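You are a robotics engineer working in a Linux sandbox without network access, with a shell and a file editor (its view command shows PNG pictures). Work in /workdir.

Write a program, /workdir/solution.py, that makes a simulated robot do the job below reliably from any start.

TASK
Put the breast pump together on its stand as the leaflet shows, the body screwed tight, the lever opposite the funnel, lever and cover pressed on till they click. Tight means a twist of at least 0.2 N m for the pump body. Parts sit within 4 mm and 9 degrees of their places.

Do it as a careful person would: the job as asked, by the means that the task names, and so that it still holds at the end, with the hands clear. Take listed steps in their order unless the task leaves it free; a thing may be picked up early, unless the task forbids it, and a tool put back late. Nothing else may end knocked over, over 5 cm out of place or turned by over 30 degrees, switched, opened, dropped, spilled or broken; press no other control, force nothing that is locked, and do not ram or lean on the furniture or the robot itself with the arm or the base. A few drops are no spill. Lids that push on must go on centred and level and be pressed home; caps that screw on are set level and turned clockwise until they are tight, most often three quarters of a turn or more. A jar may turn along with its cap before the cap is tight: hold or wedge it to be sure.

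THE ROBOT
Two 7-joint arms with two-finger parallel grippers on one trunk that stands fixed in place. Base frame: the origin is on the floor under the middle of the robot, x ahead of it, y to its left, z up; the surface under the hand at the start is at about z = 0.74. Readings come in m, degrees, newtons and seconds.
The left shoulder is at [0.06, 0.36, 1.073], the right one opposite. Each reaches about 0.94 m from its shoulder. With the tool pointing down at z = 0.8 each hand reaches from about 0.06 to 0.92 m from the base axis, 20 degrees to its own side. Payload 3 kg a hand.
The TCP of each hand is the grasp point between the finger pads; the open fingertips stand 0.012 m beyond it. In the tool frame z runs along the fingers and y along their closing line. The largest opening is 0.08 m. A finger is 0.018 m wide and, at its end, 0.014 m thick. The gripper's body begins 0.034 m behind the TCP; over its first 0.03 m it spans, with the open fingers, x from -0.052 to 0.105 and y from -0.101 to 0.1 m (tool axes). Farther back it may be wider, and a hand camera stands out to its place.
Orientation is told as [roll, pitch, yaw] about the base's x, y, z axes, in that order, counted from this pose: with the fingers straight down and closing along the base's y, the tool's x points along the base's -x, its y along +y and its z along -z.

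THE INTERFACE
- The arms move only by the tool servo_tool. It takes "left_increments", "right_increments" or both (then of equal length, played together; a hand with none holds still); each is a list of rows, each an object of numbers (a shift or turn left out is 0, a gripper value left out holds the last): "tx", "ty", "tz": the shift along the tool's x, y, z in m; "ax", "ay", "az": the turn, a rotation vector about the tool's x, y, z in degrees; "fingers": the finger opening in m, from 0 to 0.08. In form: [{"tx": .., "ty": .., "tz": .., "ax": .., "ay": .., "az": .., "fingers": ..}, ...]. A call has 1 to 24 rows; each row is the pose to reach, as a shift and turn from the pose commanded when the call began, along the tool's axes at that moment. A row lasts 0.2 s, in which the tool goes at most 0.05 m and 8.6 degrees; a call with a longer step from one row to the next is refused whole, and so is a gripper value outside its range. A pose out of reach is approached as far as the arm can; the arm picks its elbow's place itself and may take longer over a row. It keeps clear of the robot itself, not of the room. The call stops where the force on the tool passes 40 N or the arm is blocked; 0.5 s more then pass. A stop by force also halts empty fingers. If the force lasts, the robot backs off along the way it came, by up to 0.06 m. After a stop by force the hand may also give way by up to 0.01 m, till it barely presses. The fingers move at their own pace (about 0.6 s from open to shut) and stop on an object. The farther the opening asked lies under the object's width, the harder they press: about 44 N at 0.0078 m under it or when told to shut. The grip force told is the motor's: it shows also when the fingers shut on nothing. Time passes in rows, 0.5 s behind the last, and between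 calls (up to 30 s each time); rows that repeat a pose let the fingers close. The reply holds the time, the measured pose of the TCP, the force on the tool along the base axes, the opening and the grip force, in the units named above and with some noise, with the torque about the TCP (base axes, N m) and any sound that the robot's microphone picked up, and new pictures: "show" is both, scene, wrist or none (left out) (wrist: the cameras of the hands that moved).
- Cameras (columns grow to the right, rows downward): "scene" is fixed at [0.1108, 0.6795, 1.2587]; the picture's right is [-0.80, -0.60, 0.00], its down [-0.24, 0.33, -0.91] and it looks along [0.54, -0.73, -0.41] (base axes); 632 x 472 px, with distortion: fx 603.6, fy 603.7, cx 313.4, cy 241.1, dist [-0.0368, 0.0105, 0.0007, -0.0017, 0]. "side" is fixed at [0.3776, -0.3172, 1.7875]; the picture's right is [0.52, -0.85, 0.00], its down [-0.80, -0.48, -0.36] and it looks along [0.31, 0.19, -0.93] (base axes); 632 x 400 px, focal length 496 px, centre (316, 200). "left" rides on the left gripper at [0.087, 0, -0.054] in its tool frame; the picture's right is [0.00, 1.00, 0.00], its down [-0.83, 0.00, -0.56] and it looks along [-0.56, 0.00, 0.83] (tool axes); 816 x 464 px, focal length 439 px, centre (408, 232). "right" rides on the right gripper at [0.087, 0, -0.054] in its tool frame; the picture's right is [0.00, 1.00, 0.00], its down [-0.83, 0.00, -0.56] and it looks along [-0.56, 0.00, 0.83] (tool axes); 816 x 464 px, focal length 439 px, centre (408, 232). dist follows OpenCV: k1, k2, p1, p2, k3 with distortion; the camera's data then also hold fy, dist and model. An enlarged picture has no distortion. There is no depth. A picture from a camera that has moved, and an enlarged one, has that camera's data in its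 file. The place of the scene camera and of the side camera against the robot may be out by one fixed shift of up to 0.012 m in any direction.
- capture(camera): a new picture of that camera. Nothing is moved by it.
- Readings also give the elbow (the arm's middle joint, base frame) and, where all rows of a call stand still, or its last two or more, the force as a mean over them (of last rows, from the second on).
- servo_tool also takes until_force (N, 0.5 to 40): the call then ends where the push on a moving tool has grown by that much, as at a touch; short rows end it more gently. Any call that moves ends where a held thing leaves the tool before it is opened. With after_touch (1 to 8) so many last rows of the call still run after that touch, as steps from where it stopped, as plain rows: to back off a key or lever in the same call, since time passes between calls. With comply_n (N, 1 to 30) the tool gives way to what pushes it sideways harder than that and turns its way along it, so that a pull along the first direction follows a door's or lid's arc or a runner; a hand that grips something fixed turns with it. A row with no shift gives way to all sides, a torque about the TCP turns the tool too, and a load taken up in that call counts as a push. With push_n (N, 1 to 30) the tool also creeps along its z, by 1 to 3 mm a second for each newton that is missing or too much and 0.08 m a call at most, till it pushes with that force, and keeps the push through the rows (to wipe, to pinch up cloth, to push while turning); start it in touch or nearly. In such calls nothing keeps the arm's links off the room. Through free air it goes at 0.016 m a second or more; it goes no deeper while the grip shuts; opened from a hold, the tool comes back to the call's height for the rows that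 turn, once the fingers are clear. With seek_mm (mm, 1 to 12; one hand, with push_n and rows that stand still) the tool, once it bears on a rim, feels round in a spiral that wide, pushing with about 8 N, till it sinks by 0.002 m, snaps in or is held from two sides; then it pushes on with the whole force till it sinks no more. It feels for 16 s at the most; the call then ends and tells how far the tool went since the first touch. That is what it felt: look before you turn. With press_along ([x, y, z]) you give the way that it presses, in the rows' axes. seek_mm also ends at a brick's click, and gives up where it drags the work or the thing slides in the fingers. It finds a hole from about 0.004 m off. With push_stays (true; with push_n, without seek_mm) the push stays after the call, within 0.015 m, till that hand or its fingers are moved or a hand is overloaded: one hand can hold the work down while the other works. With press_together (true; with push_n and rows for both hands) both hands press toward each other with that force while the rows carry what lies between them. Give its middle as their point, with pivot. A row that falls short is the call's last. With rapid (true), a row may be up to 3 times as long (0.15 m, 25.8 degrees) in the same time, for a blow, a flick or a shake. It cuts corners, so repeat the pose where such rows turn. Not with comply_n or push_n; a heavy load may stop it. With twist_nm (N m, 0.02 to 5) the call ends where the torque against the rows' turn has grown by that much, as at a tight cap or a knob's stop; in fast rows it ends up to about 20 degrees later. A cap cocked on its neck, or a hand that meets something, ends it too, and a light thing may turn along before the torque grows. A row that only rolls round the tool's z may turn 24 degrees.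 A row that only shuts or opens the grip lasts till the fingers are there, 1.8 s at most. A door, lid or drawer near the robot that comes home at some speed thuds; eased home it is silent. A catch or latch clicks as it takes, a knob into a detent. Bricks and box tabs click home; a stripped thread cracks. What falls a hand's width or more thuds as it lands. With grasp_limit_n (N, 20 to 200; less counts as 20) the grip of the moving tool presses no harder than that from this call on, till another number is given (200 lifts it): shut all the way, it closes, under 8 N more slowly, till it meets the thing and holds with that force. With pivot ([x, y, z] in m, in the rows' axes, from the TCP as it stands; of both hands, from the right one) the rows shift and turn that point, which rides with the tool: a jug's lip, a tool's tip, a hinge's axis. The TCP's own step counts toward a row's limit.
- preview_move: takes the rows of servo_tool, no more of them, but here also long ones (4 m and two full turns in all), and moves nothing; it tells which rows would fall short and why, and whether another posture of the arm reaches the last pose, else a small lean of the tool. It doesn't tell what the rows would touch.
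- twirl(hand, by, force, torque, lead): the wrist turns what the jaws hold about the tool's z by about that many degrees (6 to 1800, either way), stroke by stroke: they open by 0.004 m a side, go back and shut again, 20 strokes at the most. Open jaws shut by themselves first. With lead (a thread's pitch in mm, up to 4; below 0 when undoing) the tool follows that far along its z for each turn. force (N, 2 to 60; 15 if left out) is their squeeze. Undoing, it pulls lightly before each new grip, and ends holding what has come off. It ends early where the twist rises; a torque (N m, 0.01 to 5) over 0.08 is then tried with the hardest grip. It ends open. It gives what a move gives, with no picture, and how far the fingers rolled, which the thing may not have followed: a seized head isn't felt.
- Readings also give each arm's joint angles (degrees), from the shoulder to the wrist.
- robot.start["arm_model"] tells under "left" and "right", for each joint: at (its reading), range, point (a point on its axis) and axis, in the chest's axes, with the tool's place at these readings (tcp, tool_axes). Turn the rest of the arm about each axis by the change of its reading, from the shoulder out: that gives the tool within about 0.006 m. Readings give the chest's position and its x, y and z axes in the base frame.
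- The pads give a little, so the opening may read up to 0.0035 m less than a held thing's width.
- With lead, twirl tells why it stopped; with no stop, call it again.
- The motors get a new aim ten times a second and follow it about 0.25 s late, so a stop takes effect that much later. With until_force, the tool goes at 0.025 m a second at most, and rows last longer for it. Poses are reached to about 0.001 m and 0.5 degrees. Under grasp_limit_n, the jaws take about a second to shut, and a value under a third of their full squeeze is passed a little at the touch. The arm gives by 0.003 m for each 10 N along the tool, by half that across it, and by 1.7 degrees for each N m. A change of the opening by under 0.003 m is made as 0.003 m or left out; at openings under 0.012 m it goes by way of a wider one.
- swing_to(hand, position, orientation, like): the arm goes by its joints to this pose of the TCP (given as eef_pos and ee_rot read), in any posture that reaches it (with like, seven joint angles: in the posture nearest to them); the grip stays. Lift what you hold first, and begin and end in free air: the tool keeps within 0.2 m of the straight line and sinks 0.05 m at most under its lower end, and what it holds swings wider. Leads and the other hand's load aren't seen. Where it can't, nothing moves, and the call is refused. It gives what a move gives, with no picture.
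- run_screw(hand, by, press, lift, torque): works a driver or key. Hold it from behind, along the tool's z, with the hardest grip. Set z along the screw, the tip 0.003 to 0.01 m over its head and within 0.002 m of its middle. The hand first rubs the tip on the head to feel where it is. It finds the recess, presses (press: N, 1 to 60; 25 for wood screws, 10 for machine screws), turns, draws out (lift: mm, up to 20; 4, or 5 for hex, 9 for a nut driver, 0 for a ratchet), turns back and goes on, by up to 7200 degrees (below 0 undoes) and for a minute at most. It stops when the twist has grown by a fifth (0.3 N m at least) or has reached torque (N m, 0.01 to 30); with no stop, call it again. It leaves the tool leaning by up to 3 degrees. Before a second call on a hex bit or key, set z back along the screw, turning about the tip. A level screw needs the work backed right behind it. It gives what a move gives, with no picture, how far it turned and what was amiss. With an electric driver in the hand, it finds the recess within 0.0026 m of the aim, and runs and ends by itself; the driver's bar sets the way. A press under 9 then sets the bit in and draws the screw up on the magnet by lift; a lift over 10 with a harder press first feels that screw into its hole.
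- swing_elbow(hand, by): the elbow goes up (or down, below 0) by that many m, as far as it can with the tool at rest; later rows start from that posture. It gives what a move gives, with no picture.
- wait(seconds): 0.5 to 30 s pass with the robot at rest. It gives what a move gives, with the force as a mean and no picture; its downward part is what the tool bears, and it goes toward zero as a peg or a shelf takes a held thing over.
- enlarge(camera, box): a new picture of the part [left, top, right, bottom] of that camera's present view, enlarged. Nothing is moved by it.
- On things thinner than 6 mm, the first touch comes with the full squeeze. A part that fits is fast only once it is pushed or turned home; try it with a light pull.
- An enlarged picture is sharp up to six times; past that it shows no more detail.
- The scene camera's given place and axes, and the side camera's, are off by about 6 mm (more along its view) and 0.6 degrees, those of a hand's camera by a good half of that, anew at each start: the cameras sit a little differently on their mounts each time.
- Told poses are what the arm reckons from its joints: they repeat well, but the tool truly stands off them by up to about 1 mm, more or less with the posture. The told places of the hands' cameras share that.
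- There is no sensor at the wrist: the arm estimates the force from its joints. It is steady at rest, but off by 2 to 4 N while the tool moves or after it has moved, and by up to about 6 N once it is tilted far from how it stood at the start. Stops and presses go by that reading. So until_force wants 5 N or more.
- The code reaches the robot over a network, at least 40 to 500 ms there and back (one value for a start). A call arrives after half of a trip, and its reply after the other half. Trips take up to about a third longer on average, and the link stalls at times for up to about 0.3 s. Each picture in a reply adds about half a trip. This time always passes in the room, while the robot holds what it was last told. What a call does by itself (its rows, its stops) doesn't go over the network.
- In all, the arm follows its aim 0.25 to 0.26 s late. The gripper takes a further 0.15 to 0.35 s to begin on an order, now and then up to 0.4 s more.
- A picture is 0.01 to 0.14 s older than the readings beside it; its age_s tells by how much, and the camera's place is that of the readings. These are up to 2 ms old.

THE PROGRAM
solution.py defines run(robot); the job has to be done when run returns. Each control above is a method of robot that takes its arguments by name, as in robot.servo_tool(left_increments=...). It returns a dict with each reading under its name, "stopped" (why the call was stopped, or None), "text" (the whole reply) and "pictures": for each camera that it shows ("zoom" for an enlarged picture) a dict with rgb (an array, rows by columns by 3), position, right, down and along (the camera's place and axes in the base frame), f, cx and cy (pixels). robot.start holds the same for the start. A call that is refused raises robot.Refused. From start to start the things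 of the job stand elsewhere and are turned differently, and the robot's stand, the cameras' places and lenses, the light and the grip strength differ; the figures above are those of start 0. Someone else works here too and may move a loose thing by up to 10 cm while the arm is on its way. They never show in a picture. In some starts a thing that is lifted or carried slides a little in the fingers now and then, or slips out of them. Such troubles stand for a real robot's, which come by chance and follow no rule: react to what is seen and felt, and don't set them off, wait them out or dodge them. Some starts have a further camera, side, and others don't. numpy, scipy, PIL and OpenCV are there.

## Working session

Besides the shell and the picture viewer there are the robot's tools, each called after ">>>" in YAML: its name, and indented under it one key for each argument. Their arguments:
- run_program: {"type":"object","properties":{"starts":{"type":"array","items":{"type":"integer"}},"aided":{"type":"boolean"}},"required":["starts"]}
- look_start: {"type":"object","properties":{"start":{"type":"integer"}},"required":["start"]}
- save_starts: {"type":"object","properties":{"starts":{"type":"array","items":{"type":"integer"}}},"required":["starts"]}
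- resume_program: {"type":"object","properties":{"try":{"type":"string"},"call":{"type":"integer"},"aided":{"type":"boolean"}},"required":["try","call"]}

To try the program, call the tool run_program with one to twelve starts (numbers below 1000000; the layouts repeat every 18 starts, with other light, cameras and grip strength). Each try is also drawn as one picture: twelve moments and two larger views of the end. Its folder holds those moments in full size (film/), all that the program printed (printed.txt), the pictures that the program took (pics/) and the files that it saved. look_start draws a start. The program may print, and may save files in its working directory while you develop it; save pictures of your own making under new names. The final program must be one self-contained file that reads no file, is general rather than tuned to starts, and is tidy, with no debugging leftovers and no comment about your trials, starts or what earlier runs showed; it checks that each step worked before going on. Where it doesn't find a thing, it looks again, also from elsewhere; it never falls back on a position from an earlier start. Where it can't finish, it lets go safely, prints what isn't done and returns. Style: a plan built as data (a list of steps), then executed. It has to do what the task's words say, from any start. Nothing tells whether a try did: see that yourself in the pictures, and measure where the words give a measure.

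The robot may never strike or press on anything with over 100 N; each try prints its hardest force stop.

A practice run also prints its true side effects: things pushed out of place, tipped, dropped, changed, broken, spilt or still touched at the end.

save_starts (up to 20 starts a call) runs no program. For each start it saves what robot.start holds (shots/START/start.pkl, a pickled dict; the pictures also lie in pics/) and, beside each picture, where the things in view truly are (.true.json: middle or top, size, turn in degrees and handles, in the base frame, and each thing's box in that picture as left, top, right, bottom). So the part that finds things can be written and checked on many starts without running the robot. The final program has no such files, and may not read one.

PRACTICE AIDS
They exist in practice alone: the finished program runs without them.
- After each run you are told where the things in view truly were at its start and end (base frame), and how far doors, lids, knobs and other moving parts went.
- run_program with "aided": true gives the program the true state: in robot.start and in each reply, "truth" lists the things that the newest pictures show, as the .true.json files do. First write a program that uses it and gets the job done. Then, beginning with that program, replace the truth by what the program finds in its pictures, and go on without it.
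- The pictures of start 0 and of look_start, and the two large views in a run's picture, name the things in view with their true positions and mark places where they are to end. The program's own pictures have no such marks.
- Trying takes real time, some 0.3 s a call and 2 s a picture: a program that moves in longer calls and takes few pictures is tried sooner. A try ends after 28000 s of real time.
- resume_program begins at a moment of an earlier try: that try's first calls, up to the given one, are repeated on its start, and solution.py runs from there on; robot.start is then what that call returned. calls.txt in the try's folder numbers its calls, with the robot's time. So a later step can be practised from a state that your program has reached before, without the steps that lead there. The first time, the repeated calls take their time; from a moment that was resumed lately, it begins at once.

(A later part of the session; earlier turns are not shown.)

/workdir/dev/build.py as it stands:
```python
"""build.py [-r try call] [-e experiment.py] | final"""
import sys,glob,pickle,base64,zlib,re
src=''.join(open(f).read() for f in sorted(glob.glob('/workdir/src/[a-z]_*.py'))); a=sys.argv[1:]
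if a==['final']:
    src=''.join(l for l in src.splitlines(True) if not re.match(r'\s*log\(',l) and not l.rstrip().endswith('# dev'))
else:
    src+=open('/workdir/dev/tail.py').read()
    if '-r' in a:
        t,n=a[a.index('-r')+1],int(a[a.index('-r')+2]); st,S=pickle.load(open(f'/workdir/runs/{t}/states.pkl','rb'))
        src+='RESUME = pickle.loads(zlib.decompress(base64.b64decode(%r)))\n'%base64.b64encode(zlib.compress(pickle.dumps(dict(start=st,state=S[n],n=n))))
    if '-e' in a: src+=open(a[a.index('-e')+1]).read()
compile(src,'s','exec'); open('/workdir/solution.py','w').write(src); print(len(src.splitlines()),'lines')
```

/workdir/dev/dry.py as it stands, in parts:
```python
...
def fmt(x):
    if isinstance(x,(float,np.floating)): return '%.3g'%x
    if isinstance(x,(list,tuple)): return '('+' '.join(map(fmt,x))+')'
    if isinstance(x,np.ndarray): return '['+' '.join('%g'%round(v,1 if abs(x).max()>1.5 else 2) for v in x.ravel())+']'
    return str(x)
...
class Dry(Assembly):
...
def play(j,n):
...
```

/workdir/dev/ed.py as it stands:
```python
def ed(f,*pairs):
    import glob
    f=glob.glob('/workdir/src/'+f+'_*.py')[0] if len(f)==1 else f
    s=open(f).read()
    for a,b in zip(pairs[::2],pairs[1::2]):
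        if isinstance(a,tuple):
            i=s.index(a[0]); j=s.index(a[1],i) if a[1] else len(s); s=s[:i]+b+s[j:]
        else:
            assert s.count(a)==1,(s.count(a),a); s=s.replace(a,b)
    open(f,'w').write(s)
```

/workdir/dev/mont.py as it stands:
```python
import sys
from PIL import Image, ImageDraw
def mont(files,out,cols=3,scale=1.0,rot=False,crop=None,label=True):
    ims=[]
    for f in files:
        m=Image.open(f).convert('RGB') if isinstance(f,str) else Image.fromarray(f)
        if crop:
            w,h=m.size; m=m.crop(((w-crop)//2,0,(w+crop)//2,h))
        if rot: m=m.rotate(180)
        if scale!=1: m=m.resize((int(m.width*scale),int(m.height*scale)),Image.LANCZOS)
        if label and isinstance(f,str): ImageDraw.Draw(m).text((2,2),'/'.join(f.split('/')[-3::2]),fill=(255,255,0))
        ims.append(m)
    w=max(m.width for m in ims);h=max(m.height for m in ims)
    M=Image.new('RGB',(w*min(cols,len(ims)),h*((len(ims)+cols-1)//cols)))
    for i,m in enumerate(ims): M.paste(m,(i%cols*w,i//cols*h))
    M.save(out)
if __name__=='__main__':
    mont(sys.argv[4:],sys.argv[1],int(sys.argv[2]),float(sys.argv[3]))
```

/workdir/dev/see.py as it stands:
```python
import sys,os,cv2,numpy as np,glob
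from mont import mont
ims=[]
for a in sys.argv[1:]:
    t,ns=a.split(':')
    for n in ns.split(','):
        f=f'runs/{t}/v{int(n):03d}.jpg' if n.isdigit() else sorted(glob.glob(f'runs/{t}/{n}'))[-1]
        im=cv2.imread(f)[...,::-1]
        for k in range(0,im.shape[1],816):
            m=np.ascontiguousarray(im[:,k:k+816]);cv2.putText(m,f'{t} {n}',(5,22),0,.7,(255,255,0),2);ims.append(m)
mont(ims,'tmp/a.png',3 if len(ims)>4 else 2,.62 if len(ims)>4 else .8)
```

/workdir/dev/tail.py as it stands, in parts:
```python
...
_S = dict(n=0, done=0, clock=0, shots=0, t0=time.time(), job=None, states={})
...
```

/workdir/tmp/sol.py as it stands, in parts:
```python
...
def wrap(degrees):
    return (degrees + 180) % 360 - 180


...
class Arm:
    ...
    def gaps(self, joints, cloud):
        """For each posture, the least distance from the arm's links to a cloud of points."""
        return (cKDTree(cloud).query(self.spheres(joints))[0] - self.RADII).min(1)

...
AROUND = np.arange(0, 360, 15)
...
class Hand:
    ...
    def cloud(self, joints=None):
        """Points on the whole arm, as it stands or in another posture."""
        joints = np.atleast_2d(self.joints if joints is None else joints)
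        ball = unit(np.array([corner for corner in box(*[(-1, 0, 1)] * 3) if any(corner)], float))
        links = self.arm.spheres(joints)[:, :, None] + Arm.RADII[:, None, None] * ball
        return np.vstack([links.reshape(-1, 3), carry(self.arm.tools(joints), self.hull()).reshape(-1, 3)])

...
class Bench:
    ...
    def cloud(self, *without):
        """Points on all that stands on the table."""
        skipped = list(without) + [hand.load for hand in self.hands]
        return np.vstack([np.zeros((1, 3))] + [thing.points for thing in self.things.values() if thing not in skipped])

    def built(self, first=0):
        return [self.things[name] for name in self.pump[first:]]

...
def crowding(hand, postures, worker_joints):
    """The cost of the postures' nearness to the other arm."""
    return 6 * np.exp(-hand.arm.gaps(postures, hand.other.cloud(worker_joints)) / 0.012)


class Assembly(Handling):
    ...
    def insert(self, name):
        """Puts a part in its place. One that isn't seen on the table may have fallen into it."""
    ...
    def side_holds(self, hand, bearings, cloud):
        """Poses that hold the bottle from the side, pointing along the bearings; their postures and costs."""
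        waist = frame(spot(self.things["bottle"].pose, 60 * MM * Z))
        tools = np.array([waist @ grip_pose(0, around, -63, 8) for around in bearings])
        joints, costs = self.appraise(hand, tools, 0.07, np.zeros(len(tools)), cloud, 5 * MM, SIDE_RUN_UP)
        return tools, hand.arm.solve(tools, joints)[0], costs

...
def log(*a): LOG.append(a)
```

```bash
cd /workdir && python3 - <<'E'
import sys; sys.path.insert(0,'dev')
from ed import ed
ed('i','log("brace", hand.name, bearings[np.argmin(costs)], cost)','log("brace", hand.name, bearings[np.argmin(costs)], asides[np.argmin(costs)], cost, hand.arm.gaps(joints[None], hand.other.cloud(worker_joints)) * 1000)',
'''                choices.append((cost, hand, AROUND[k] + side))
''','''                choices.append((cost, hand, AROUND[k] + side))
                _S.setdefault("face", []).append((cost, hand.name, wrap(AROUND[k] + side), side, costs[k], np.sort(awkward + more)[1] / 2, far))  # dev
''')
E
cat > dev/t30.py <<'E'
from dry import *
for n in eval(sys.argv[1]):
    j=Dry(n); sol._S['face']=[]; play(j,n)
    for r in sorted(sol._S['face'])[:7]: print('   ',fmt(r))
    for l in sol.LOG:
        if l[0]=='brace': print('  ',fmt(l))
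E
python3 dev/t30.py '[4,12,3]' > tmp/d1.txt & python3 dev/t30.py '[15,14,10]'; wait; cat tmp/d1.txt
```

```text
15 ok [0.65 -0.04] sta:r0 bot:r0 val:l0 bod:l6 m screw:l3@240 face:l7@185 dia:r0 ste:r0 lev:r10 m fun:l1 cus:l2 cov:l1 69s
    (6.74 left -175 95 2.95 0.856 0)
    (8.71 left 170 95 3.25 1.29 0)
    (11.2 left 155 95 4.01 2.43 0)
    (12.8 left -160 95 2.68 0.606 0)
    (14.6 right 175 -95 3.7 1.07 2)
    (14.8 right 160 -95 3.01 0.715 2)
    (15.2 right -170 -95 4.15 1.68 2)
   (brace left 240 0 2.88 [40.5])
   (brace right -258 12 3.91 [28.1])
   (brace right -258 12 3.75 [32.1])
   (brace right -258 12 3.69 [33.7])
14 ok [0.58 -0.15] sta:r1 bot:r0 val:l2 bod:r6 m screw:l3@240 face:l7@440 dia:r0 ste:l1 lev:r11 m fun:l1 cus:l2 cov:l1 53s
    (6.79 left 80 95 4.78 0.472 0)
    (7.24 left 55 -95 6.45 0.453 0)
    (8.09 left 95 95 5.29 0.739 0)
    (9.81 right -40 95 3.14 0.646 2)
    (10.7 left 170 95 4.89 0.978 0)
    (11.6 left 155 95 3.78 1.45 0)
    (12.5 left -160 95 5.1 0.571 0)
   (brace left 240 0 2.73 [41.3])
   (brace right -15 0 4.96 [42.3])
   (brace right -15 0 4.85 [54.5])
   (brace right -15 0 4.83 [59.8])
10 ok [0.59 0.07] sta:l0 bot:l0 val:l0 bod:l6 m screw:r3@135 face:l4@40 dia:r0 ste:r0 lev:r12 m fun:l1 cus:l2 cov:l2 35s
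    (3.6 left 40 -95 2.66 0.894 0)
    (7.29 left -160 95 2.65 0.827 0)
    (7.93 left -175 95 3.07 1.29 0)
    (9.64 left 170 95 2.88 2.05 0)
    (10.3 right -55 95 3.6 0.403 2)
    (13.9 right -95 -95 6.02 0.678 2)
    (17.2 left -145 95 2.46 0.58 0)
   (brace right 141 6 5.92 [11.1])
   (brace right 129 -6 2.66 [97.3])
   (brace right 129 -6 2.66 [103.2])
   (brace right 129 -6 2.66 [93])
4 ok [0.61 0.12] sta:l0 bot:r1 val:l1 bod:l8 m screw:r3@90 face:l7@200 dia:r0 ste:l0 lev:r9 m fun:l2 cus:l3 cov:l1 77s
    (6.56 left -160 95 2.65 0.952 0)
    (7.39 left -175 95 3.05 1.52 0)
    (9.54 left 170 95 2.88 2.46 0)
    (13 left -145 95 2.55 0.63 0)
    (13.4 right -95 -95 5.27 0.656 2)
    (16.1 right -170 -95 3.29 1.04 2)
    (16.9 right 175 -95 6.14 0.73 2)
   (brace right 96 6 5.19 [14])
   (brace right -243 12 3.77 [27.8])
   (brace right -249 6 3.34 [27.4])
   (brace right -243 12 3.61 [31.6])
12 ok [0.62 0.09] sta:l0 bot:l0 val:l0 bod:r7 m screw:r3@120 face:l7@185 dia:l0 ste:r1 lev:r10 m fun:l2 cus:l2 cov:l2 42s
    (7.08 left -175 95 2.99 1.33 0)
    (7.2 left -160 95 2.62 0.848 0)
    (9.92 left 170 95 3.63 2.12 0)
    (16.2 left -145 95 2.53 0.584 0)
    (16.4 right -95 -95 5.58 0.62 3)
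    (21.3 right 160 -95 4.81 0.578 3)
    (22.5 right -155 -95 4.44 1.74 3)
   (brace right 132 12 5.05 [19.2])
   (brace right -258 12 3.58 [37.2])
   (brace right -258 12 3.52 [40.2])
   (brace right -264 6 3.39 [32.1])
3 ok [0.57 -0.13] sta:l0 bot:r0 val:r0 bod:l5 m screw:r3@75 face:l7@440 dia:l2 ste:r2 lev:r10 m fun:l1 cus:l1 cov:l1 41s
    (6.73 left 80 95 4.8 0.48 0)
    (7.85 left 95 95 5.12 0.758 0)
    (8.1 left -175 95 2.67 0.729 0)
    (8.52 left 170 95 2.45 1.03 0)
    (9.3 right -40 95 2.71 0.544 2)
    (9.55 left -160 95 3.36 0.577 0)
    (11.2 left 155 95 3.2 1.55 0)
   (brace right 81 6 3.89 [16.6])
   (brace right -15 0 4.98 [42.5])
   (brace right -15 0 4.86 [55])
   (brace right -15 0 4.84 [60.4])
```

```bash
cd /workdir && python3 - <<'E'
import sys; sys.path.insert(0,'dev')
from ed import ed
ed('i','''            costs = self.side_holds(holder, AROUND, self.cloud(*self.built()))[2]
''','''            holding, costs = self.side_holds(holder, AROUND, self.cloud(*self.built()))[1:]
''','''            choices += [(cost, holder, around) for cost, around in zip(costs, AROUND)]
''','''            choices += [(costs[k] + crowding(holder, holding[[k]], joints[k])[0], holder, around)
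                        for k, around in enumerate(AROUND)]
''')
E
python3 dev/t30.py '[4,12]' | grep -v "^    " > tmp/d1.txt & python3 dev/t30.py '[10,3]' | grep -v "^    "; wait; cat tmp/d1.txt; python3 dev/build.py
```

```text
10 ok [0.59 0.07] sta:l0 bot:l0 val:l0 bod:l6 m screw:l3@225 face:l4@40 dia:r0 ste:r0 lev:r12 m fun:l1 cus:l2 cov:l2 43s
   (brace left 225 0 3.31 [29.9])
   (brace right 129 -6 2.66 [97.3])
   (brace right 129 -6 2.66 [103.2])
   (brace right 129 -6 2.66 [93])
3 ok [0.57 -0.13] sta:l0 bot:r0 val:r0 bod:l5 m screw:l3@240 face:l7@440 dia:l2 ste:r2 lev:r10 m fun:l1 cus:l1 cov:l1 42s
   (brace left 240 0 2.73 [39.5])
   (brace right -15 0 4.98 [42.5])
   (brace right -15 0 4.86 [55])
   (brace right -15 0 4.84 [60.4])
4 ok [0.61 0.12] sta:l0 bot:r1 val:l1 bod:l8 m screw:l5@225 face:l7@200 dia:r0 ste:l0 lev:r9 m fun:l2 cus:l3 cov:l1 51s
   (brace left 225 0 4.42 [28.7])
   (brace right -243 12 3.77 [27.8])
   (brace right -249 6 3.34 [27.4])
   (brace right -243 12 3.61 [31.6])
12 ok [0.62 0.09] sta:l0 bot:l0 val:l0 bod:r7 m screw:l4@240 face:l7@185 dia:l0 ste:r1 lev:r10 m fun:l2 cus:l2 cov:l2 38s
   (brace left 246 6 3.48 [37.5])
   (brace right -258 12 3.58 [37.2])
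   (brace right -258 12 3.52 [40.2])
   (brace right -264 6 3.39 [32.1])
2192 lines
```

>>> run_program:
  starts: [40,45,46,47,48,49,50,51,52,53,58,66]

```text
start 40: the program ran to its end; ended at 1074 s after 712 calls; force stops 4, the hardest at 49 N; side effects: pump cover is still touched; picture: runs/030_start40/film.png
truly, at the start (base frame, m): pump stand middle [0.7, 0.1, 0.763], turned -90.0 degrees; collecting bottle middle [0.804, -0.067, 0.787], turned -112.0 degrees; pump valve middle [0.598, 0.014, 0.752], turned -170.0 degrees; pump diaphragm middle [0.693, -0.046, 0.752], turned -139.0 degrees; pump stem middle [0.521, -0.101, 0.763], turned -27.0 degrees; pump funnel middle [0.512, 0.175, 0.769], turned 134.0 degrees; funnel cushion middle [0.825, 0.099, 0.762], turned 129.0 degrees; pump body middle [0.812, 0.292, 0.76], turned -10.0 degrees; pump lever middle [0.49, -0.001, 0.761], turned -116.0 degrees; funnel cover middle [0.811, 0.413, 0.752], turned 79.0 degrees; lever post middle [0.74, -0.22, 0.787], turned -90.0 degrees; funnel block middle [0.66, 0.325, 0.751], turned -90.0 degrees
truly, at the end (base frame, m): pump stand middle [0.606, 0.11, 0.763], turned -112.0 degrees; collecting bottle middle [0.606, 0.11, 0.799], turned 71.0 degrees; pump valve middle [0.605, 0.11, 0.846], turned -42.0 degrees; pump diaphragm middle [0.605, 0.11, 0.909], turned -137.0 degrees; pump stem middle [0.605, 0.109, 0.924], turned 13.0 degrees; pump funnel middle [0.563, -0.091, 0.77], turned -57.0 degrees; funnel cushion middle [0.562, -0.092, 0.776], turned -124.0 degrees; pump body middle [0.588, 0.106, 0.873], turned 15.0 degrees; pump lever middle [0.626, 0.115, 0.878], turned 14.0 degrees; funnel cover middle [0.563, -0.093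, 0.805], turned -168.0 degrees; lever post middle [0.74, -0.22, 0.787], turned -90.0 degrees; funnel block middle [0.66, 0.325, 0.751], turned -90.0 degrees
Setback: the pump isn't where it was
Setback: the pump isn't where it was
Setback: the left arm was stopped: stopped in row 3 (left hand): the force on the tool passed its limit at 49 N (the readings are from after the stop); the commanded pose is now the measured one
Setback: the pump isn't where it was
Setback: the left arm was stopped: stopped in row 3 (left hand): the force on the tool passed its limit at 45 N (the readings are from after the stop); the commanded pose is now the measured one
Setback: the pump isn't where it was
Setback: the left arm was stopped: stopped in row 3 (left hand): the force on the tool passed its limit at 40 N (the readings are from after the stop); the commanded pose is now the measured one
Setback: the pump isn't where it was
Not done: insert cover, straighten cover

start 45: the program ran to its end; ended at 811 s after 511 calls; force stops 0; side effects: none; picture: runs/030_start45/film.png
truly, at the start (base frame, m): pump stand middle [0.732, -0.067, 0.763], turned 179.0 degrees; collecting bottle middle [0.884, -0.283, 0.787], turned -29.0 degrees; pump valve middle [0.668, 0.1, 0.752], turned 164.0 degrees; pump diaphragm middle [0.585, 0.185, 0.752], turned -40.0 degrees; pump stem middle [0.608, 0.024, 0.763], turned -20.0 degrees; pump funnel middle [0.791, 0.318, 0.769], turned 30.0 degrees; funnel cushion middle [0.478, 0.167, 0.762], turned 96.0 degrees; pump body middle [0.938, 0.34, 0.76], turned 163.0 degrees; pump lever middle [0.588, -0.198, 0.761], turned 110.0 degrees; funnel cover middle [0.745, 0.159, 0.752], turned 175.0 degrees; lever post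 middle [0.74, -0.22, 0.787], turned -90.0 degrees; funnel block middle [0.66, 0.325, 0.751], turned -90.0 degrees
truly, at the end (base frame, m): pump stand middle [0.449, -0.021, 0.763], turned -144.0 degrees; collecting bottle middle [0.449, -0.02, 0.799], turned 141.0 degrees; pump valve middle [0.449, -0.02, 0.846], turned -145.0 degrees; pump diaphragm middle [0.449, -0.019, 0.909], turned -100.0 degrees; pump stem middle [0.449, -0.019, 0.924], turned -68.0 degrees; pump funnel middle [0.487, 0.03, 0.909], turned 53.0 degrees; funnel cushion middle [0.491, 0.034, 0.912], turned 132.0 degrees; pump body middle [0.46, -0.006, 0.873], turned -127.0 degrees; pump lever middle [0.436, -0.037, 0.878], turned -128.0 degrees; funnel cover middle [0.504, 0.052, 0.931], turned -137.0 degrees
The pump is put together.

start 46: the program ran to its end; ended at 1128 s after 757 calls; force stops 1, the hardest at 40 N; side effects: none; picture: runs/030_start46/film.png
truly, at the start (base frame, m): pump stand middle [0.601, 0.091, 0.763], turned -91.0 degrees; collecting bottle middle [0.5, -0.166, 0.787], turned -172.0 degrees; pump valve middle [0.516, -0.043, 0.752], turned 58.0 degrees; pump diaphragm middle [0.615, -0.066, 0.752], turned -117.0 degrees; pump stem middle [0.638, -0.225, 0.763], turned 29.0 degrees; pump funnel middle [0.751, 0.355, 0.769], turned 90.0 degrees; funnel cushion middle [0.762, 0.271, 0.762], turned -154.0 degrees; pump body middle [0.764, 0.087, 0.76], turned -154.0 degrees; pump lever middle [0.721, -0.213, 0.76], turned -167.0 degrees; funnel cover middle [0.417, 0.173, 0.752], turned 3.0 degrees; funnel block middle [0.61, 0.275, 0.751], turned -90.0 degrees; lever post middle [0.747, -0.283, 0.787], turned -61.0 degrees
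truly, at the end (base frame, m): pump stand middle [0.589, 0.07, 0.763], turned -91.0 degrees; collecting bottle middle [0.59, 0.07, 0.799], turned 139.0 degrees; pump valve middle [0.59, 0.07, 0.846], turned -3.0 degrees; pump diaphragm middle [0.59, 0.07, 0.909], turned -112.0 degrees; pump stem middle [0.59, 0.07, 0.924], turned 97.0 degrees; pump funnel middle [0.633, 0.114, 0.909], turned 126.0 degrees; funnel cushion middle [0.45, -0.091, 0.762], turned 144.0 degrees; pump body middle [0.602, 0.083, 0.873], turned -134.0 degrees; pump lever middle [0.575, 0.055, 0.878], turned -135.0 degrees; funnel cover middle [0.417, 0.173, 0.752], turned 3.0 degrees
Setback: the pump isn't where it was
Setback: there is no room to hold the bottle
Setback: the pump isn't where it was
Setback: there is no room to hold the bottle
Setback: the pump isn't where it was
Setback: there is no room to hold the bottle
Not done: insert cushion, insert cover, straighten cover

start 47: the program ran to its end; ended at 1850 s after 1017 calls; force stops 0; side effects: none; picture: runs/030_start47/film.png
truly, at the start (base frame, m): pump stand middle [0.738, 0.095, 0.763], turned 86.0 degrees; collecting bottle middle [0.733, -0.019, 0.787], turned 59.0 degrees; pump valve middle [0.571, 0.258, 0.752], turned -47.0 degrees; pump diaphragm middle [0.465, -0.04, 0.752], turned -20.0 degrees; pump stem middle [0.664, -0.253, 0.763], turned -74.0 degrees; pump funnel middle [0.751, 0.252, 0.769], turned -34.0 degrees; funnel cushion middle [0.565, -0.048, 0.762], turned 46.0 degrees; pump body middle [0.899, 0.395, 0.76], turned 115.0 degrees; pump lever middle [0.853, -0.254, 0.761], turned -42.0 degrees; funnel cover middle [0.707, 0.496, 0.752], turned 141.0 degrees; lever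 post middle [0.74, -0.22, 0.787], turned -90.0 degrees; funnel block middle [0.66, 0.325, 0.751], turned -90.0 degrees
truly, at the end (base frame, m): pump stand middle [0.518, 0.107, 0.763], turned 63.0 degrees; collecting bottle middle [0.519, 0.107, 0.799], turned 15.0 degrees; pump valve middle [0.518, 0.106, 0.846], turned -120.0 degrees; pump diaphragm middle [0.519, 0.106, 0.909], turned 25.0 degrees; pump stem middle [0.519, 0.106, 0.924], turned -77.0 degrees; pump funnel middle [0.564, 0.147, 0.909], turned 2.0 degrees; funnel cushion middle [0.569, -0.101, 0.762], turned 108.0 degrees; pump body middle [0.532, 0.119, 0.873], turned -139.0 degrees; pump lever middle [0.503, 0.093, 0.878], turned -138.0 degrees; funnel cover middle [0.707, 0.496, 0.752], turned 141.0 degrees
Setback: the body hasn't gone down its thread
Setback: the pump isn't where it was
Setback: the pump isn't where it was
Setback: the funnel isn't on the pump
Setback: the pump isn't where it was
Setback: the pump isn't where it was
Setback: the funnel isn't on the pump
Setback: the pump isn't where it was
Setback: the pump isn't where it was
Not done: insert cushion, insert cover, straighten cover

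start 48: the program ran to its end; ended at 747 s after 508 calls; force stops 0; side effects: none; picture: runs/030_start48/film.png
truly, at the start (base frame, m): pump stand middle [0.681, 0.136, 0.763], turned 168.0 degrees; collecting bottle middle [0.686, -0.02, 0.787], turned -150.0 degrees; pump valve middle [0.697, 0.303, 0.752], turned -52.0 degrees; pump diaphragm middle [0.53, -0.052, 0.752], turned 70.0 degrees; pump stem middle [0.607, -0.216, 0.763], turned 88.0 degrees; pump funnel middle [0.442, 0.347, 0.769], turned -131.0 degrees; funnel cushion middle [0.769, 0.279, 0.762], turned 113.0 degrees; pump body middle [0.488, 0.041, 0.76], turned 9.0 degrees; pump lever middle [0.845, -0.143, 0.761], turned 178.0 degrees; funnel cover middle [0.621, 0.495, 0.752], turned 61.0 degrees; lever post middle [0.69, -0.22, 0.787], turned -90.0 degrees; funnel block middle [0.61, 0.325, 0.751], turned -90.0 degrees
truly, at the end (base frame, m): pump stand middle [0.379, -0.131, 0.763], turned 123.0 degrees; collecting bottle middle [0.379, -0.131, 0.799], turned -76.0 degrees; pump valve middle [0.38, -0.131, 0.846], turned -22.0 degrees; pump diaphragm middle [0.38, -0.131, 0.909], turned 73.0 degrees; pump stem middle [0.38, -0.131, 0.924], turned 63.0 degrees; pump funnel middle [0.436, -0.103, 0.909], turned -154.0 degrees; funnel cushion middle [0.441, -0.1, 0.912], turned 97.0 degrees; pump body middle [0.396, -0.123, 0.873], turned -154.0 degrees; pump lever middle [0.361, -0.14, 0.878], turned -154.0 degrees; funnel cover middle [0.461, -0.091, 0.931], turned 40.0 degrees; funnel block middle [0.61, 0.325, 0.751], turned -90.0 degrees
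The pump is put together.

start 49: the program ran to its end; ended at 1105 s after 762 calls; force stops 0; side effects: none; picture: runs/030_start49/film.png
truly, at the start (base frame, m): pump stand middle [0.673, 0.064, 0.763], turned -180.0 degrees; collecting bottle middle [0.544, -0.076, 0.787], turned 177.0 degrees; pump valve middle [0.636, 0.248, 0.752], turned 60.0 degrees; pump diaphragm middle [0.585, 0.182, 0.752], turned -89.0 degrees; pump stem middle [0.525, 0.081, 0.763], turned 100.0 degrees; pump funnel middle [0.816, 0.578, 0.769], turned 112.0 degrees; funnel cushion middle [0.439, 0.194, 0.762], turned 49.0 degrees; pump body middle [0.748, 0.273, 0.76], turned -11.0 degrees; pump lever middle [0.713, -0.171, 0.76], turned 4.0 degrees; funnel cover middle [0.759, 0.474, 0.752], turned -120.0 degrees; lever post middle [0.69, -0.07, 0.787], turned -90.0 degrees; funnel block middle [0.61, 0.475, 0.751], turned -90.0 degrees; leaflet middle [0.93, 0.247, 0.873], turned -94.0 degrees
truly, at the end (base frame, m): pump stand middle [0.381, 0.0, 0.763], turned 158.0 degrees; collecting bottle middle [0.38, 0.0, 0.799], turned 150.0 degrees; pump valve middle [0.38, 0.0, 0.846], turned -40.0 degrees; pump diaphragm middle [0.381, 0.0, 0.909], turned -119.0 degrees; pump stem middle [0.381, 0.0, 0.924], turned 104.0 degrees; pump funnel middle [0.437, 0.026, 0.909], turned 103.0 degrees; funnel cushion middle [1.026, -0.131, 0.755], turned -167.0 degrees; pump body middle [0.397, 0.007, 0.873], turned -155.0 degrees; pump lever middle [0.361, -0.009, 0.878], turned -155.0 degrees; funnel cover middle [0.759, 0.474, 0.752], turned -120.0 degrees; funnel block middle [0.61, 0.475, 0.751], turned -90.0 degrees
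Setback: the left hand didn't get hold of a part
Setback: the cushion has slipped out of the fingers
Setback: the cushion can't be reached
Setback: the cushion can't be reached
Setback: the cushion can't be reached
Setback: the cushion can't be reached
Setback: the cushion can't be reached
Setback: the cushion can't be reached
Not done: insert cushion, insert cover, straighten cover

start 50: the program ran to its end; ended at 1364 s after 876 calls; force stops 6, the hardest at 84 N; side effects: pump stem is still touched; pump lever is still touched; picture: runs/030_start50/film.png
truly, at the start (base frame, m): pump stand middle [0.748, -0.083, 0.763], turned 104.0 degrees; collecting bottle middle [0.58, -0.013, 0.787], turned -83.0 degrees; pump valve middle [0.792, 0.046, 0.752], turned -7.0 degrees; pump diaphragm middle [0.453, 0.004, 0.752], turned 3.0 degrees; pump stem middle [0.452, -0.138, 0.763], turned -9.0 degrees; pump funnel middle [0.455, 0.379, 0.769], turned 1.0 degrees; funnel cushion middle [0.412, 0.131, 0.762], turned -56.0 degrees; pump body middle [0.617, 0.114, 0.76], turned 30.0 degrees; pump lever middle [0.881, -0.259, 0.761], turned 166.0 degrees; funnel cover middle [0.758, 0.294, 0.752], turned -48.0 degrees; lever post middle [0.69, -0.27, 0.787], turned -90.0 degrees; funnel block middle [0.61, 0.275, 0.751], turned -90.0 degrees; leaflet middle [0.95, 0.117, 0.873], turned -93.0 degrees
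truly, at the end (base frame, m): pump stand middle [0.581, -0.145, 0.763], turned 127.0 degrees; collecting bottle middle [0.639, 0.055, 0.788], turned 32.0 degrees; pump valve middle [0.642, 0.054, 0.835], turned 76.0 degrees; pump diaphragm middle [0.644, 0.055, 0.897], turned -142.0 degrees; pump stem middle [0.644, 0.055, 0.912], turned -141.0 degrees; pump funnel middle [0.692, 0.014, 0.895], turned -90.0 degrees; funnel cushion middle [0.46, 0.089, 0.762], turned -32.0 degrees; pump body middle [0.657, 0.043, 0.861], turned 140.0 degrees; pump lever middle [0.65, 0.039, 0.913], turned 154.0 degrees; funnel cover middle [0.758, 0.294, 0.752], turned -48.0 degrees; leaflet middle [0.95, 0.117, 0.873], turned -93.0 degrees; funnel block middle [0.61, 0.275, 0.751], turned -90.0 degrees; lever post middle [0.69, -0.27, 0.787], turned -90.0 degrees
Setback: the left hand didn't get hold of a part
Setback: the pump isn't where it was
Setback: the pump isn't where it was
Setback: the pump isn't where it was
Setback: the pump isn't where it was
Setback: the lever doesn't sit right
Setback: the pump isn't where it was
Setback: the right arm was stopped: stopped in row 3 (right hand): the force on the tool passed its limit at 54 N (the readings are from after the stop); the commanded pose is now the measured one
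Setback: the pump isn't where it was
Setback: the right arm was stopped: stopped (right hand): the force on the tool passed its limit at 69 N (the readings are from after the stop); the commanded pose is now the measured one
Setback: the right arm was stopped: stopped (right hand): the force on the tool passed its limit at 48 N (the readings are from after the stop); the commanded pose is now the measured one
Setback: the right arm was stopped: stopped in row 4 (right hand): the force on the tool passed its limit at 84 N (the readings are from after the stop); the commanded pose is now the measured one
Setback: the right arm was stopped: stopped in row 4 (right hand): the force on the tool passed its limit at 46 N (the readings are from after the stop); the commanded pose is now the measured one
Not done: insert lever, insert funnel, insert cushion, insert cover, straighten cover

start 51: the program ran to its end; ended at 2536 s after 1234 calls; force stops 0; side effects: none; picture: runs/030_start51/film.png
truly, at the start (base frame, m): pump stand middle [0.687, -0.054, 0.763], turned -152.0 degrees; collecting bottle middle [0.5, -0.26, 0.787], turned 24.0 degrees; pump valve middle [0.506, -0.08, 0.752], turned 74.0 degrees; pump diaphragm middle [0.462, -0.014, 0.752], turned 25.0 degrees; pump stem middle [0.692, -0.179, 0.763], turned -75.0 degrees; pump funnel middle [0.488, 0.1, 0.769], turned 149.0 degrees; funnel cushion middle [0.71, 0.205, 0.762], turned -59.0 degrees; pump body middle [0.737, 0.095, 0.76], turned 101.0 degrees; pump lever middle [0.827, -0.339, 0.761], turned 137.0 degrees; funnel cover middle [0.773, 0.335, 0.752], turned -59.0 degrees; funnel block middle [0.61, 0.225, 0.751], turned -90.0 degrees; lever post middle [0.69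, -0.32, 0.787], turned -90.0 degrees
truly, at the end (base frame, m): pump stand middle [0.648, -0.04, 0.763], turned -145.0 degrees; collecting bottle middle [0.577, -0.088, 0.768], turned -107.0 degrees; pump valve middle [0.622, -0.1, 0.77], turned -103.0 degrees; pump diaphragm middle [0.684, -0.118, 0.773], turned 74.0 degrees; pump stem middle [0.701, -0.122, 0.773], turned 71.0 degrees; pump funnel middle [0.45, 0.026, 0.769], turned 173.0 degrees; funnel cushion middle [0.71, 0.205, 0.762], turned -59.0 degrees; pump body middle [0.644, -0.124, 0.765], turned 76.0 degrees; pump lever middle [0.658, -0.091, 0.78], turned 76.0 degrees; funnel cover middle [0.773, 0.335, 0.752], turned -59.0 degrees
Setback: the stand has slipped out of the fingers
Setback: the funnel doesn't sit right
Setback: the right hand met something on its way to a part
Setback: the pump isn't where it was
Setback: the pump isn't where it was
Setback: the pump isn't where it was
Setback: the pump isn't where it was
Setback: the pump isn't where it was
Setback: the pump isn't where it was
Setback: the pump isn't where it was
Setback: the pump isn't where it was
Not done: insert valve, insert body, screw body, face body, insert diaphragm, insert stem, insert lever, insert funnel, insert cushion, insert cover, straighten cover

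start 52: the program ran to its end; ended at 1122 s after 757 calls; force stops 0; side effects: pump cushion is still touched; picture: runs/030_start52/film.png
truly, at the start (base frame, m): pump stand middle [0.761, -0.072, 0.763], turned 145.0 degrees; collecting bottle middle [0.614, -0.285, 0.787], turned 13.0 degrees; pump valve middle [0.623, 0.033, 0.752], turned -104.0 degrees; pump diaphragm middle [0.487, -0.072, 0.752], turned -18.0 degrees; pump stem middle [0.604, -0.128, 0.763], turned -83.0 degrees; pump funnel middle [0.528, 0.09, 0.769], turned 100.0 degrees; funnel cushion middle [0.562, 0.191, 0.762], turned 152.0 degrees; pump body middle [0.861, 0.343, 0.76], turned 162.0 degrees; pump lever middle [0.742, -0.374, 0.761], turned -7.0 degrees; funnel cover middle [0.799, 0.095, 0.752], turned -49.0 degrees; funnel block middle [0.66, 0.275, 0.751], turned -90.0 degrees; lever post middle [0.74, -0.27, 0.787], turned -90.0 degrees
truly, at the end (base frame, m): pump stand middle [0.401, 0.03, 0.763], turned 153.0 degrees; collecting bottle middle [0.401, 0.03, 0.799], turned 15.0 degrees; pump valve middle [0.401, 0.03, 0.846], turned -153.0 degrees; pump diaphragm middle [0.401, 0.03, 0.909], turned -32.0 degrees; pump stem middle [0.402, 0.03, 0.924], turned -40.0 degrees; pump funnel middle [0.436, 0.082, 0.909], turned 173.0 degrees; funnel cushion middle [0.402, 0.44, 1.1], turned -43.0 degrees; pump body middle [0.411, 0.045, 0.873], turned -124.0 degrees; pump lever middle [0.389, 0.013, 0.878], turned -124.0 degrees; funnel cover middle [0.799, 0.095, 0.752], turned -49.0 degrees
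Setback: the pump isn't where it was
Setback: the cushion can't be lined up
Setback: the pump isn't where it was
Setback: the cushion can't be lined up
Setback: the left hand didn't get hold of a part
Setback: the left hand didn't get hold of a part
Setback: the cushion has slipped out of the fingers
Setback: the cushion isn't on the pump
Not done: insert cushion, insert cover, straighten cover

start 53: the program ran to its end; ended at 1635 s after 1036 calls; force stops 0; side effects: none; picture: runs/030_start53/film.png
truly, at the start (base frame, m): pump stand middle [0.629, 0.116, 0.763], turned 104.0 degrees; collecting bottle middle [0.64, -0.012, 0.787], turned 143.0 degrees; pump valve middle [0.506, 0.024, 0.752], turned 88.0 degrees; pump diaphragm middle [0.766, 0.0, 0.752], turned -116.0 degrees; pump stem middle [0.614, -0.104, 0.763], turned -114.0 degrees; pump funnel middle [0.513, 0.413, 0.769], turned -135.0 degrees; funnel cushion middle [0.626, 0.231, 0.762], turned 11.0 degrees; pump body middle [0.777, 0.271, 0.76], turned -41.0 degrees; pump lever middle [0.804, -0.127, 0.761], turned -95.0 degrees; funnel cover middle [0.783, 0.432, 0.752], turned -159.0 degrees; funnel block middle [0.61, 0.375, 0.751], turned -90.0 degrees; lever post middle [0.69, -0.17, 0.787], turned -90.0 degrees; leaflet middle [0.945, 0.225, 0.873], turned -89.0 degrees
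truly, at the end (base frame, m): pump stand middle [0.439, -0.13, 0.763], turned 51.0 degrees; collecting bottle middle [0.44, -0.13, 0.799], turned 100.0 degrees; pump valve middle [0.44, -0.13, 0.846], turned 56.0 degrees; pump diaphragm middle [0.44, -0.13, 0.909], turned -165.0 degrees; pump stem middle [0.441, -0.13, 0.924], turned -149.0 degrees; pump funnel middle [0.494, -0.099, 0.909], turned -150.0 degrees; funnel cushion middle [0.499, -0.096, 0.912], turned -14.0 degrees; pump body middle [0.456, -0.121, 0.873], turned -150.0 degrees; pump lever middle [0.422, -0.141, 0.878], turned -149.0 degrees; funnel cover middle [0.783, 0.432, 0.752], turned -159.0 degrees; funnel block middle [0.61, 0.375, 0.751], turned -90.0 degrees
Setback: the left hand didn't get hold of a part
Setback: the pump isn't where it was
Setback: the pump isn't where it was
Setback: the cushion doesn't sit right
Setback: the pump isn't where it was
Setback: the pump isn't where it was
Setback: the pump isn't where it was
Setback: the pump isn't where it was
Not done: insert cushion, insert cover, straighten cover

start 58: the program ran to its end; ended at 910 s after 657 calls; force stops 0; side effects: none; picture: runs/030_start58/film.png
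truly, at the start (base frame, m): pump stand middle [0.7, 0.1, 0.763], turned -90.0 degrees; collecting bottle middle [0.804, -0.067, 0.787], turned -112.0 degrees; pump valve middle [0.598, 0.014, 0.752], turned -170.0 degrees; pump diaphragm middle [0.693, -0.047, 0.752], turned -139.0 degrees; pump stem middle [0.521, -0.101, 0.763], turned -27.0 degrees; pump funnel middle [0.512, 0.175, 0.769], turned 134.0 degrees; funnel cushion middle [0.825, 0.099, 0.762], turned 129.0 degrees; pump body middle [0.812, 0.291, 0.76], turned -10.0 degrees; pump lever middle [0.49, -0.001, 0.761], turned -116.0 degrees; funnel cover middle [0.811, 0.413, 0.752], turned 78.0 degrees; lever post middle [0.74, -0.22, 0.787], turned -90.0 degrees; funnel block middle [0.66, 0.325, 0.751], turned -90.0 degrees
truly, at the end (base frame, m): pump stand middle [0.6, 0.11, 0.763], turned -120.0 degrees; collecting bottle middle [0.6, 0.11, 0.799], turned -82.0 degrees; pump valve middle [0.6, 0.109, 0.846], turned -177.0 degrees; pump diaphragm middle [0.6, 0.111, 0.909], turned 145.0 degrees; pump stem middle [0.6, 0.111, 0.924], turned -2.0 degrees; pump funnel middle [0.647, 0.149, 0.909], turned 121.0 degrees; funnel cushion middle [0.652, 0.153, 0.913], turned 162.0 degrees; pump body middle [0.614, 0.122, 0.873], turned -140.0 degrees; pump lever middle [0.584, 0.097, 0.878], turned -141.0 degrees; funnel cover middle [0.668, 0.167, 0.932], turned 112.0 degrees
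Setback: the diaphragm has slipped out of the fingers
Setback: the lever has slipped out of the fingers
The pump is put together.

start 66: the program ran to its end; ended at 1289 s after 791 calls; force stops 3, the hardest at 75 N; side effects: pump lever is still touched; picture: runs/030_start66/film.png
truly, at the start (base frame, m): pump stand middle [0.681, 0.137, 0.763], turned 168.0 degrees; collecting bottle middle [0.686, -0.019, 0.787], turned -150.0 degrees; pump valve middle [0.697, 0.303, 0.752], turned -52.0 degrees; pump diaphragm middle [0.53, -0.052, 0.752], turned 70.0 degrees; pump stem middle [0.607, -0.216, 0.763], turned 88.0 degrees; pump funnel middle [0.442, 0.347, 0.769], turned -131.0 degrees; funnel cushion middle [0.769, 0.279, 0.762], turned 113.0 degrees; pump body middle [0.488, 0.041, 0.76], turned 9.0 degrees; pump lever middle [0.845, -0.143, 0.761], turned 178.0 degrees; funnel cover middle [0.621, 0.496, 0.752], turned 61.0 degrees; funnel block middle [0.61, 0.325, 0.751], turned -90.0 degrees; lever post middle [0.69, -0.22, 0.787], turned -90.0 degrees
truly, at the end (base frame, m): pump stand middle [0.379, -0.13, 0.763], turned 123.0 degrees; collecting bottle middle [0.417, 0.097, 0.788], turned 5.0 degrees; pump valve middle [0.414, 0.098, 0.835], turned 152.0 degrees; pump diaphragm middle [0.409, 0.099, 0.898], turned 141.0 degrees; pump stem middle [0.408, 0.099, 0.913], turned 132.0 degrees; pump funnel middle [0.406, 0.162, 0.897], turned -91.0 degrees; funnel cushion middle [0.57, 0.01, 0.762], turned 82.0 degrees; pump body middle [0.411, 0.117, 0.862], turned -86.0 degrees; pump lever middle [0.414, 0.078, 0.868], turned -83.0 degrees; funnel cover middle [0.621, 0.496, 0.752], turned 61.0 degrees; funnel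 block middle [0.61, 0.325, 0.751], turned -90.0 degrees; lever post middle [0.678, -0.209, 0.787], turned -95.0 degrees
Setback: the valve has slipped out of the fingers
Setback: the pump isn't where it was
Setback: the pump isn't where it was
Setback: the lever doesn't sit right
Setback: the pump isn't where it was
Setback: the left arm fell short
Setback: the pump isn't where it was
Setback: the left arm was stopped: stopped (left hand): the force on the tool passed its limit at 75 N (the readings are from after the stop); the commanded pose is now the measured one
Setback: the pump isn't where it was
Setback: the left arm fell short
Setback: the pump isn't where it was
Not done: insert lever, insert funnel, insert cushion, insert cover, straighten cover
```

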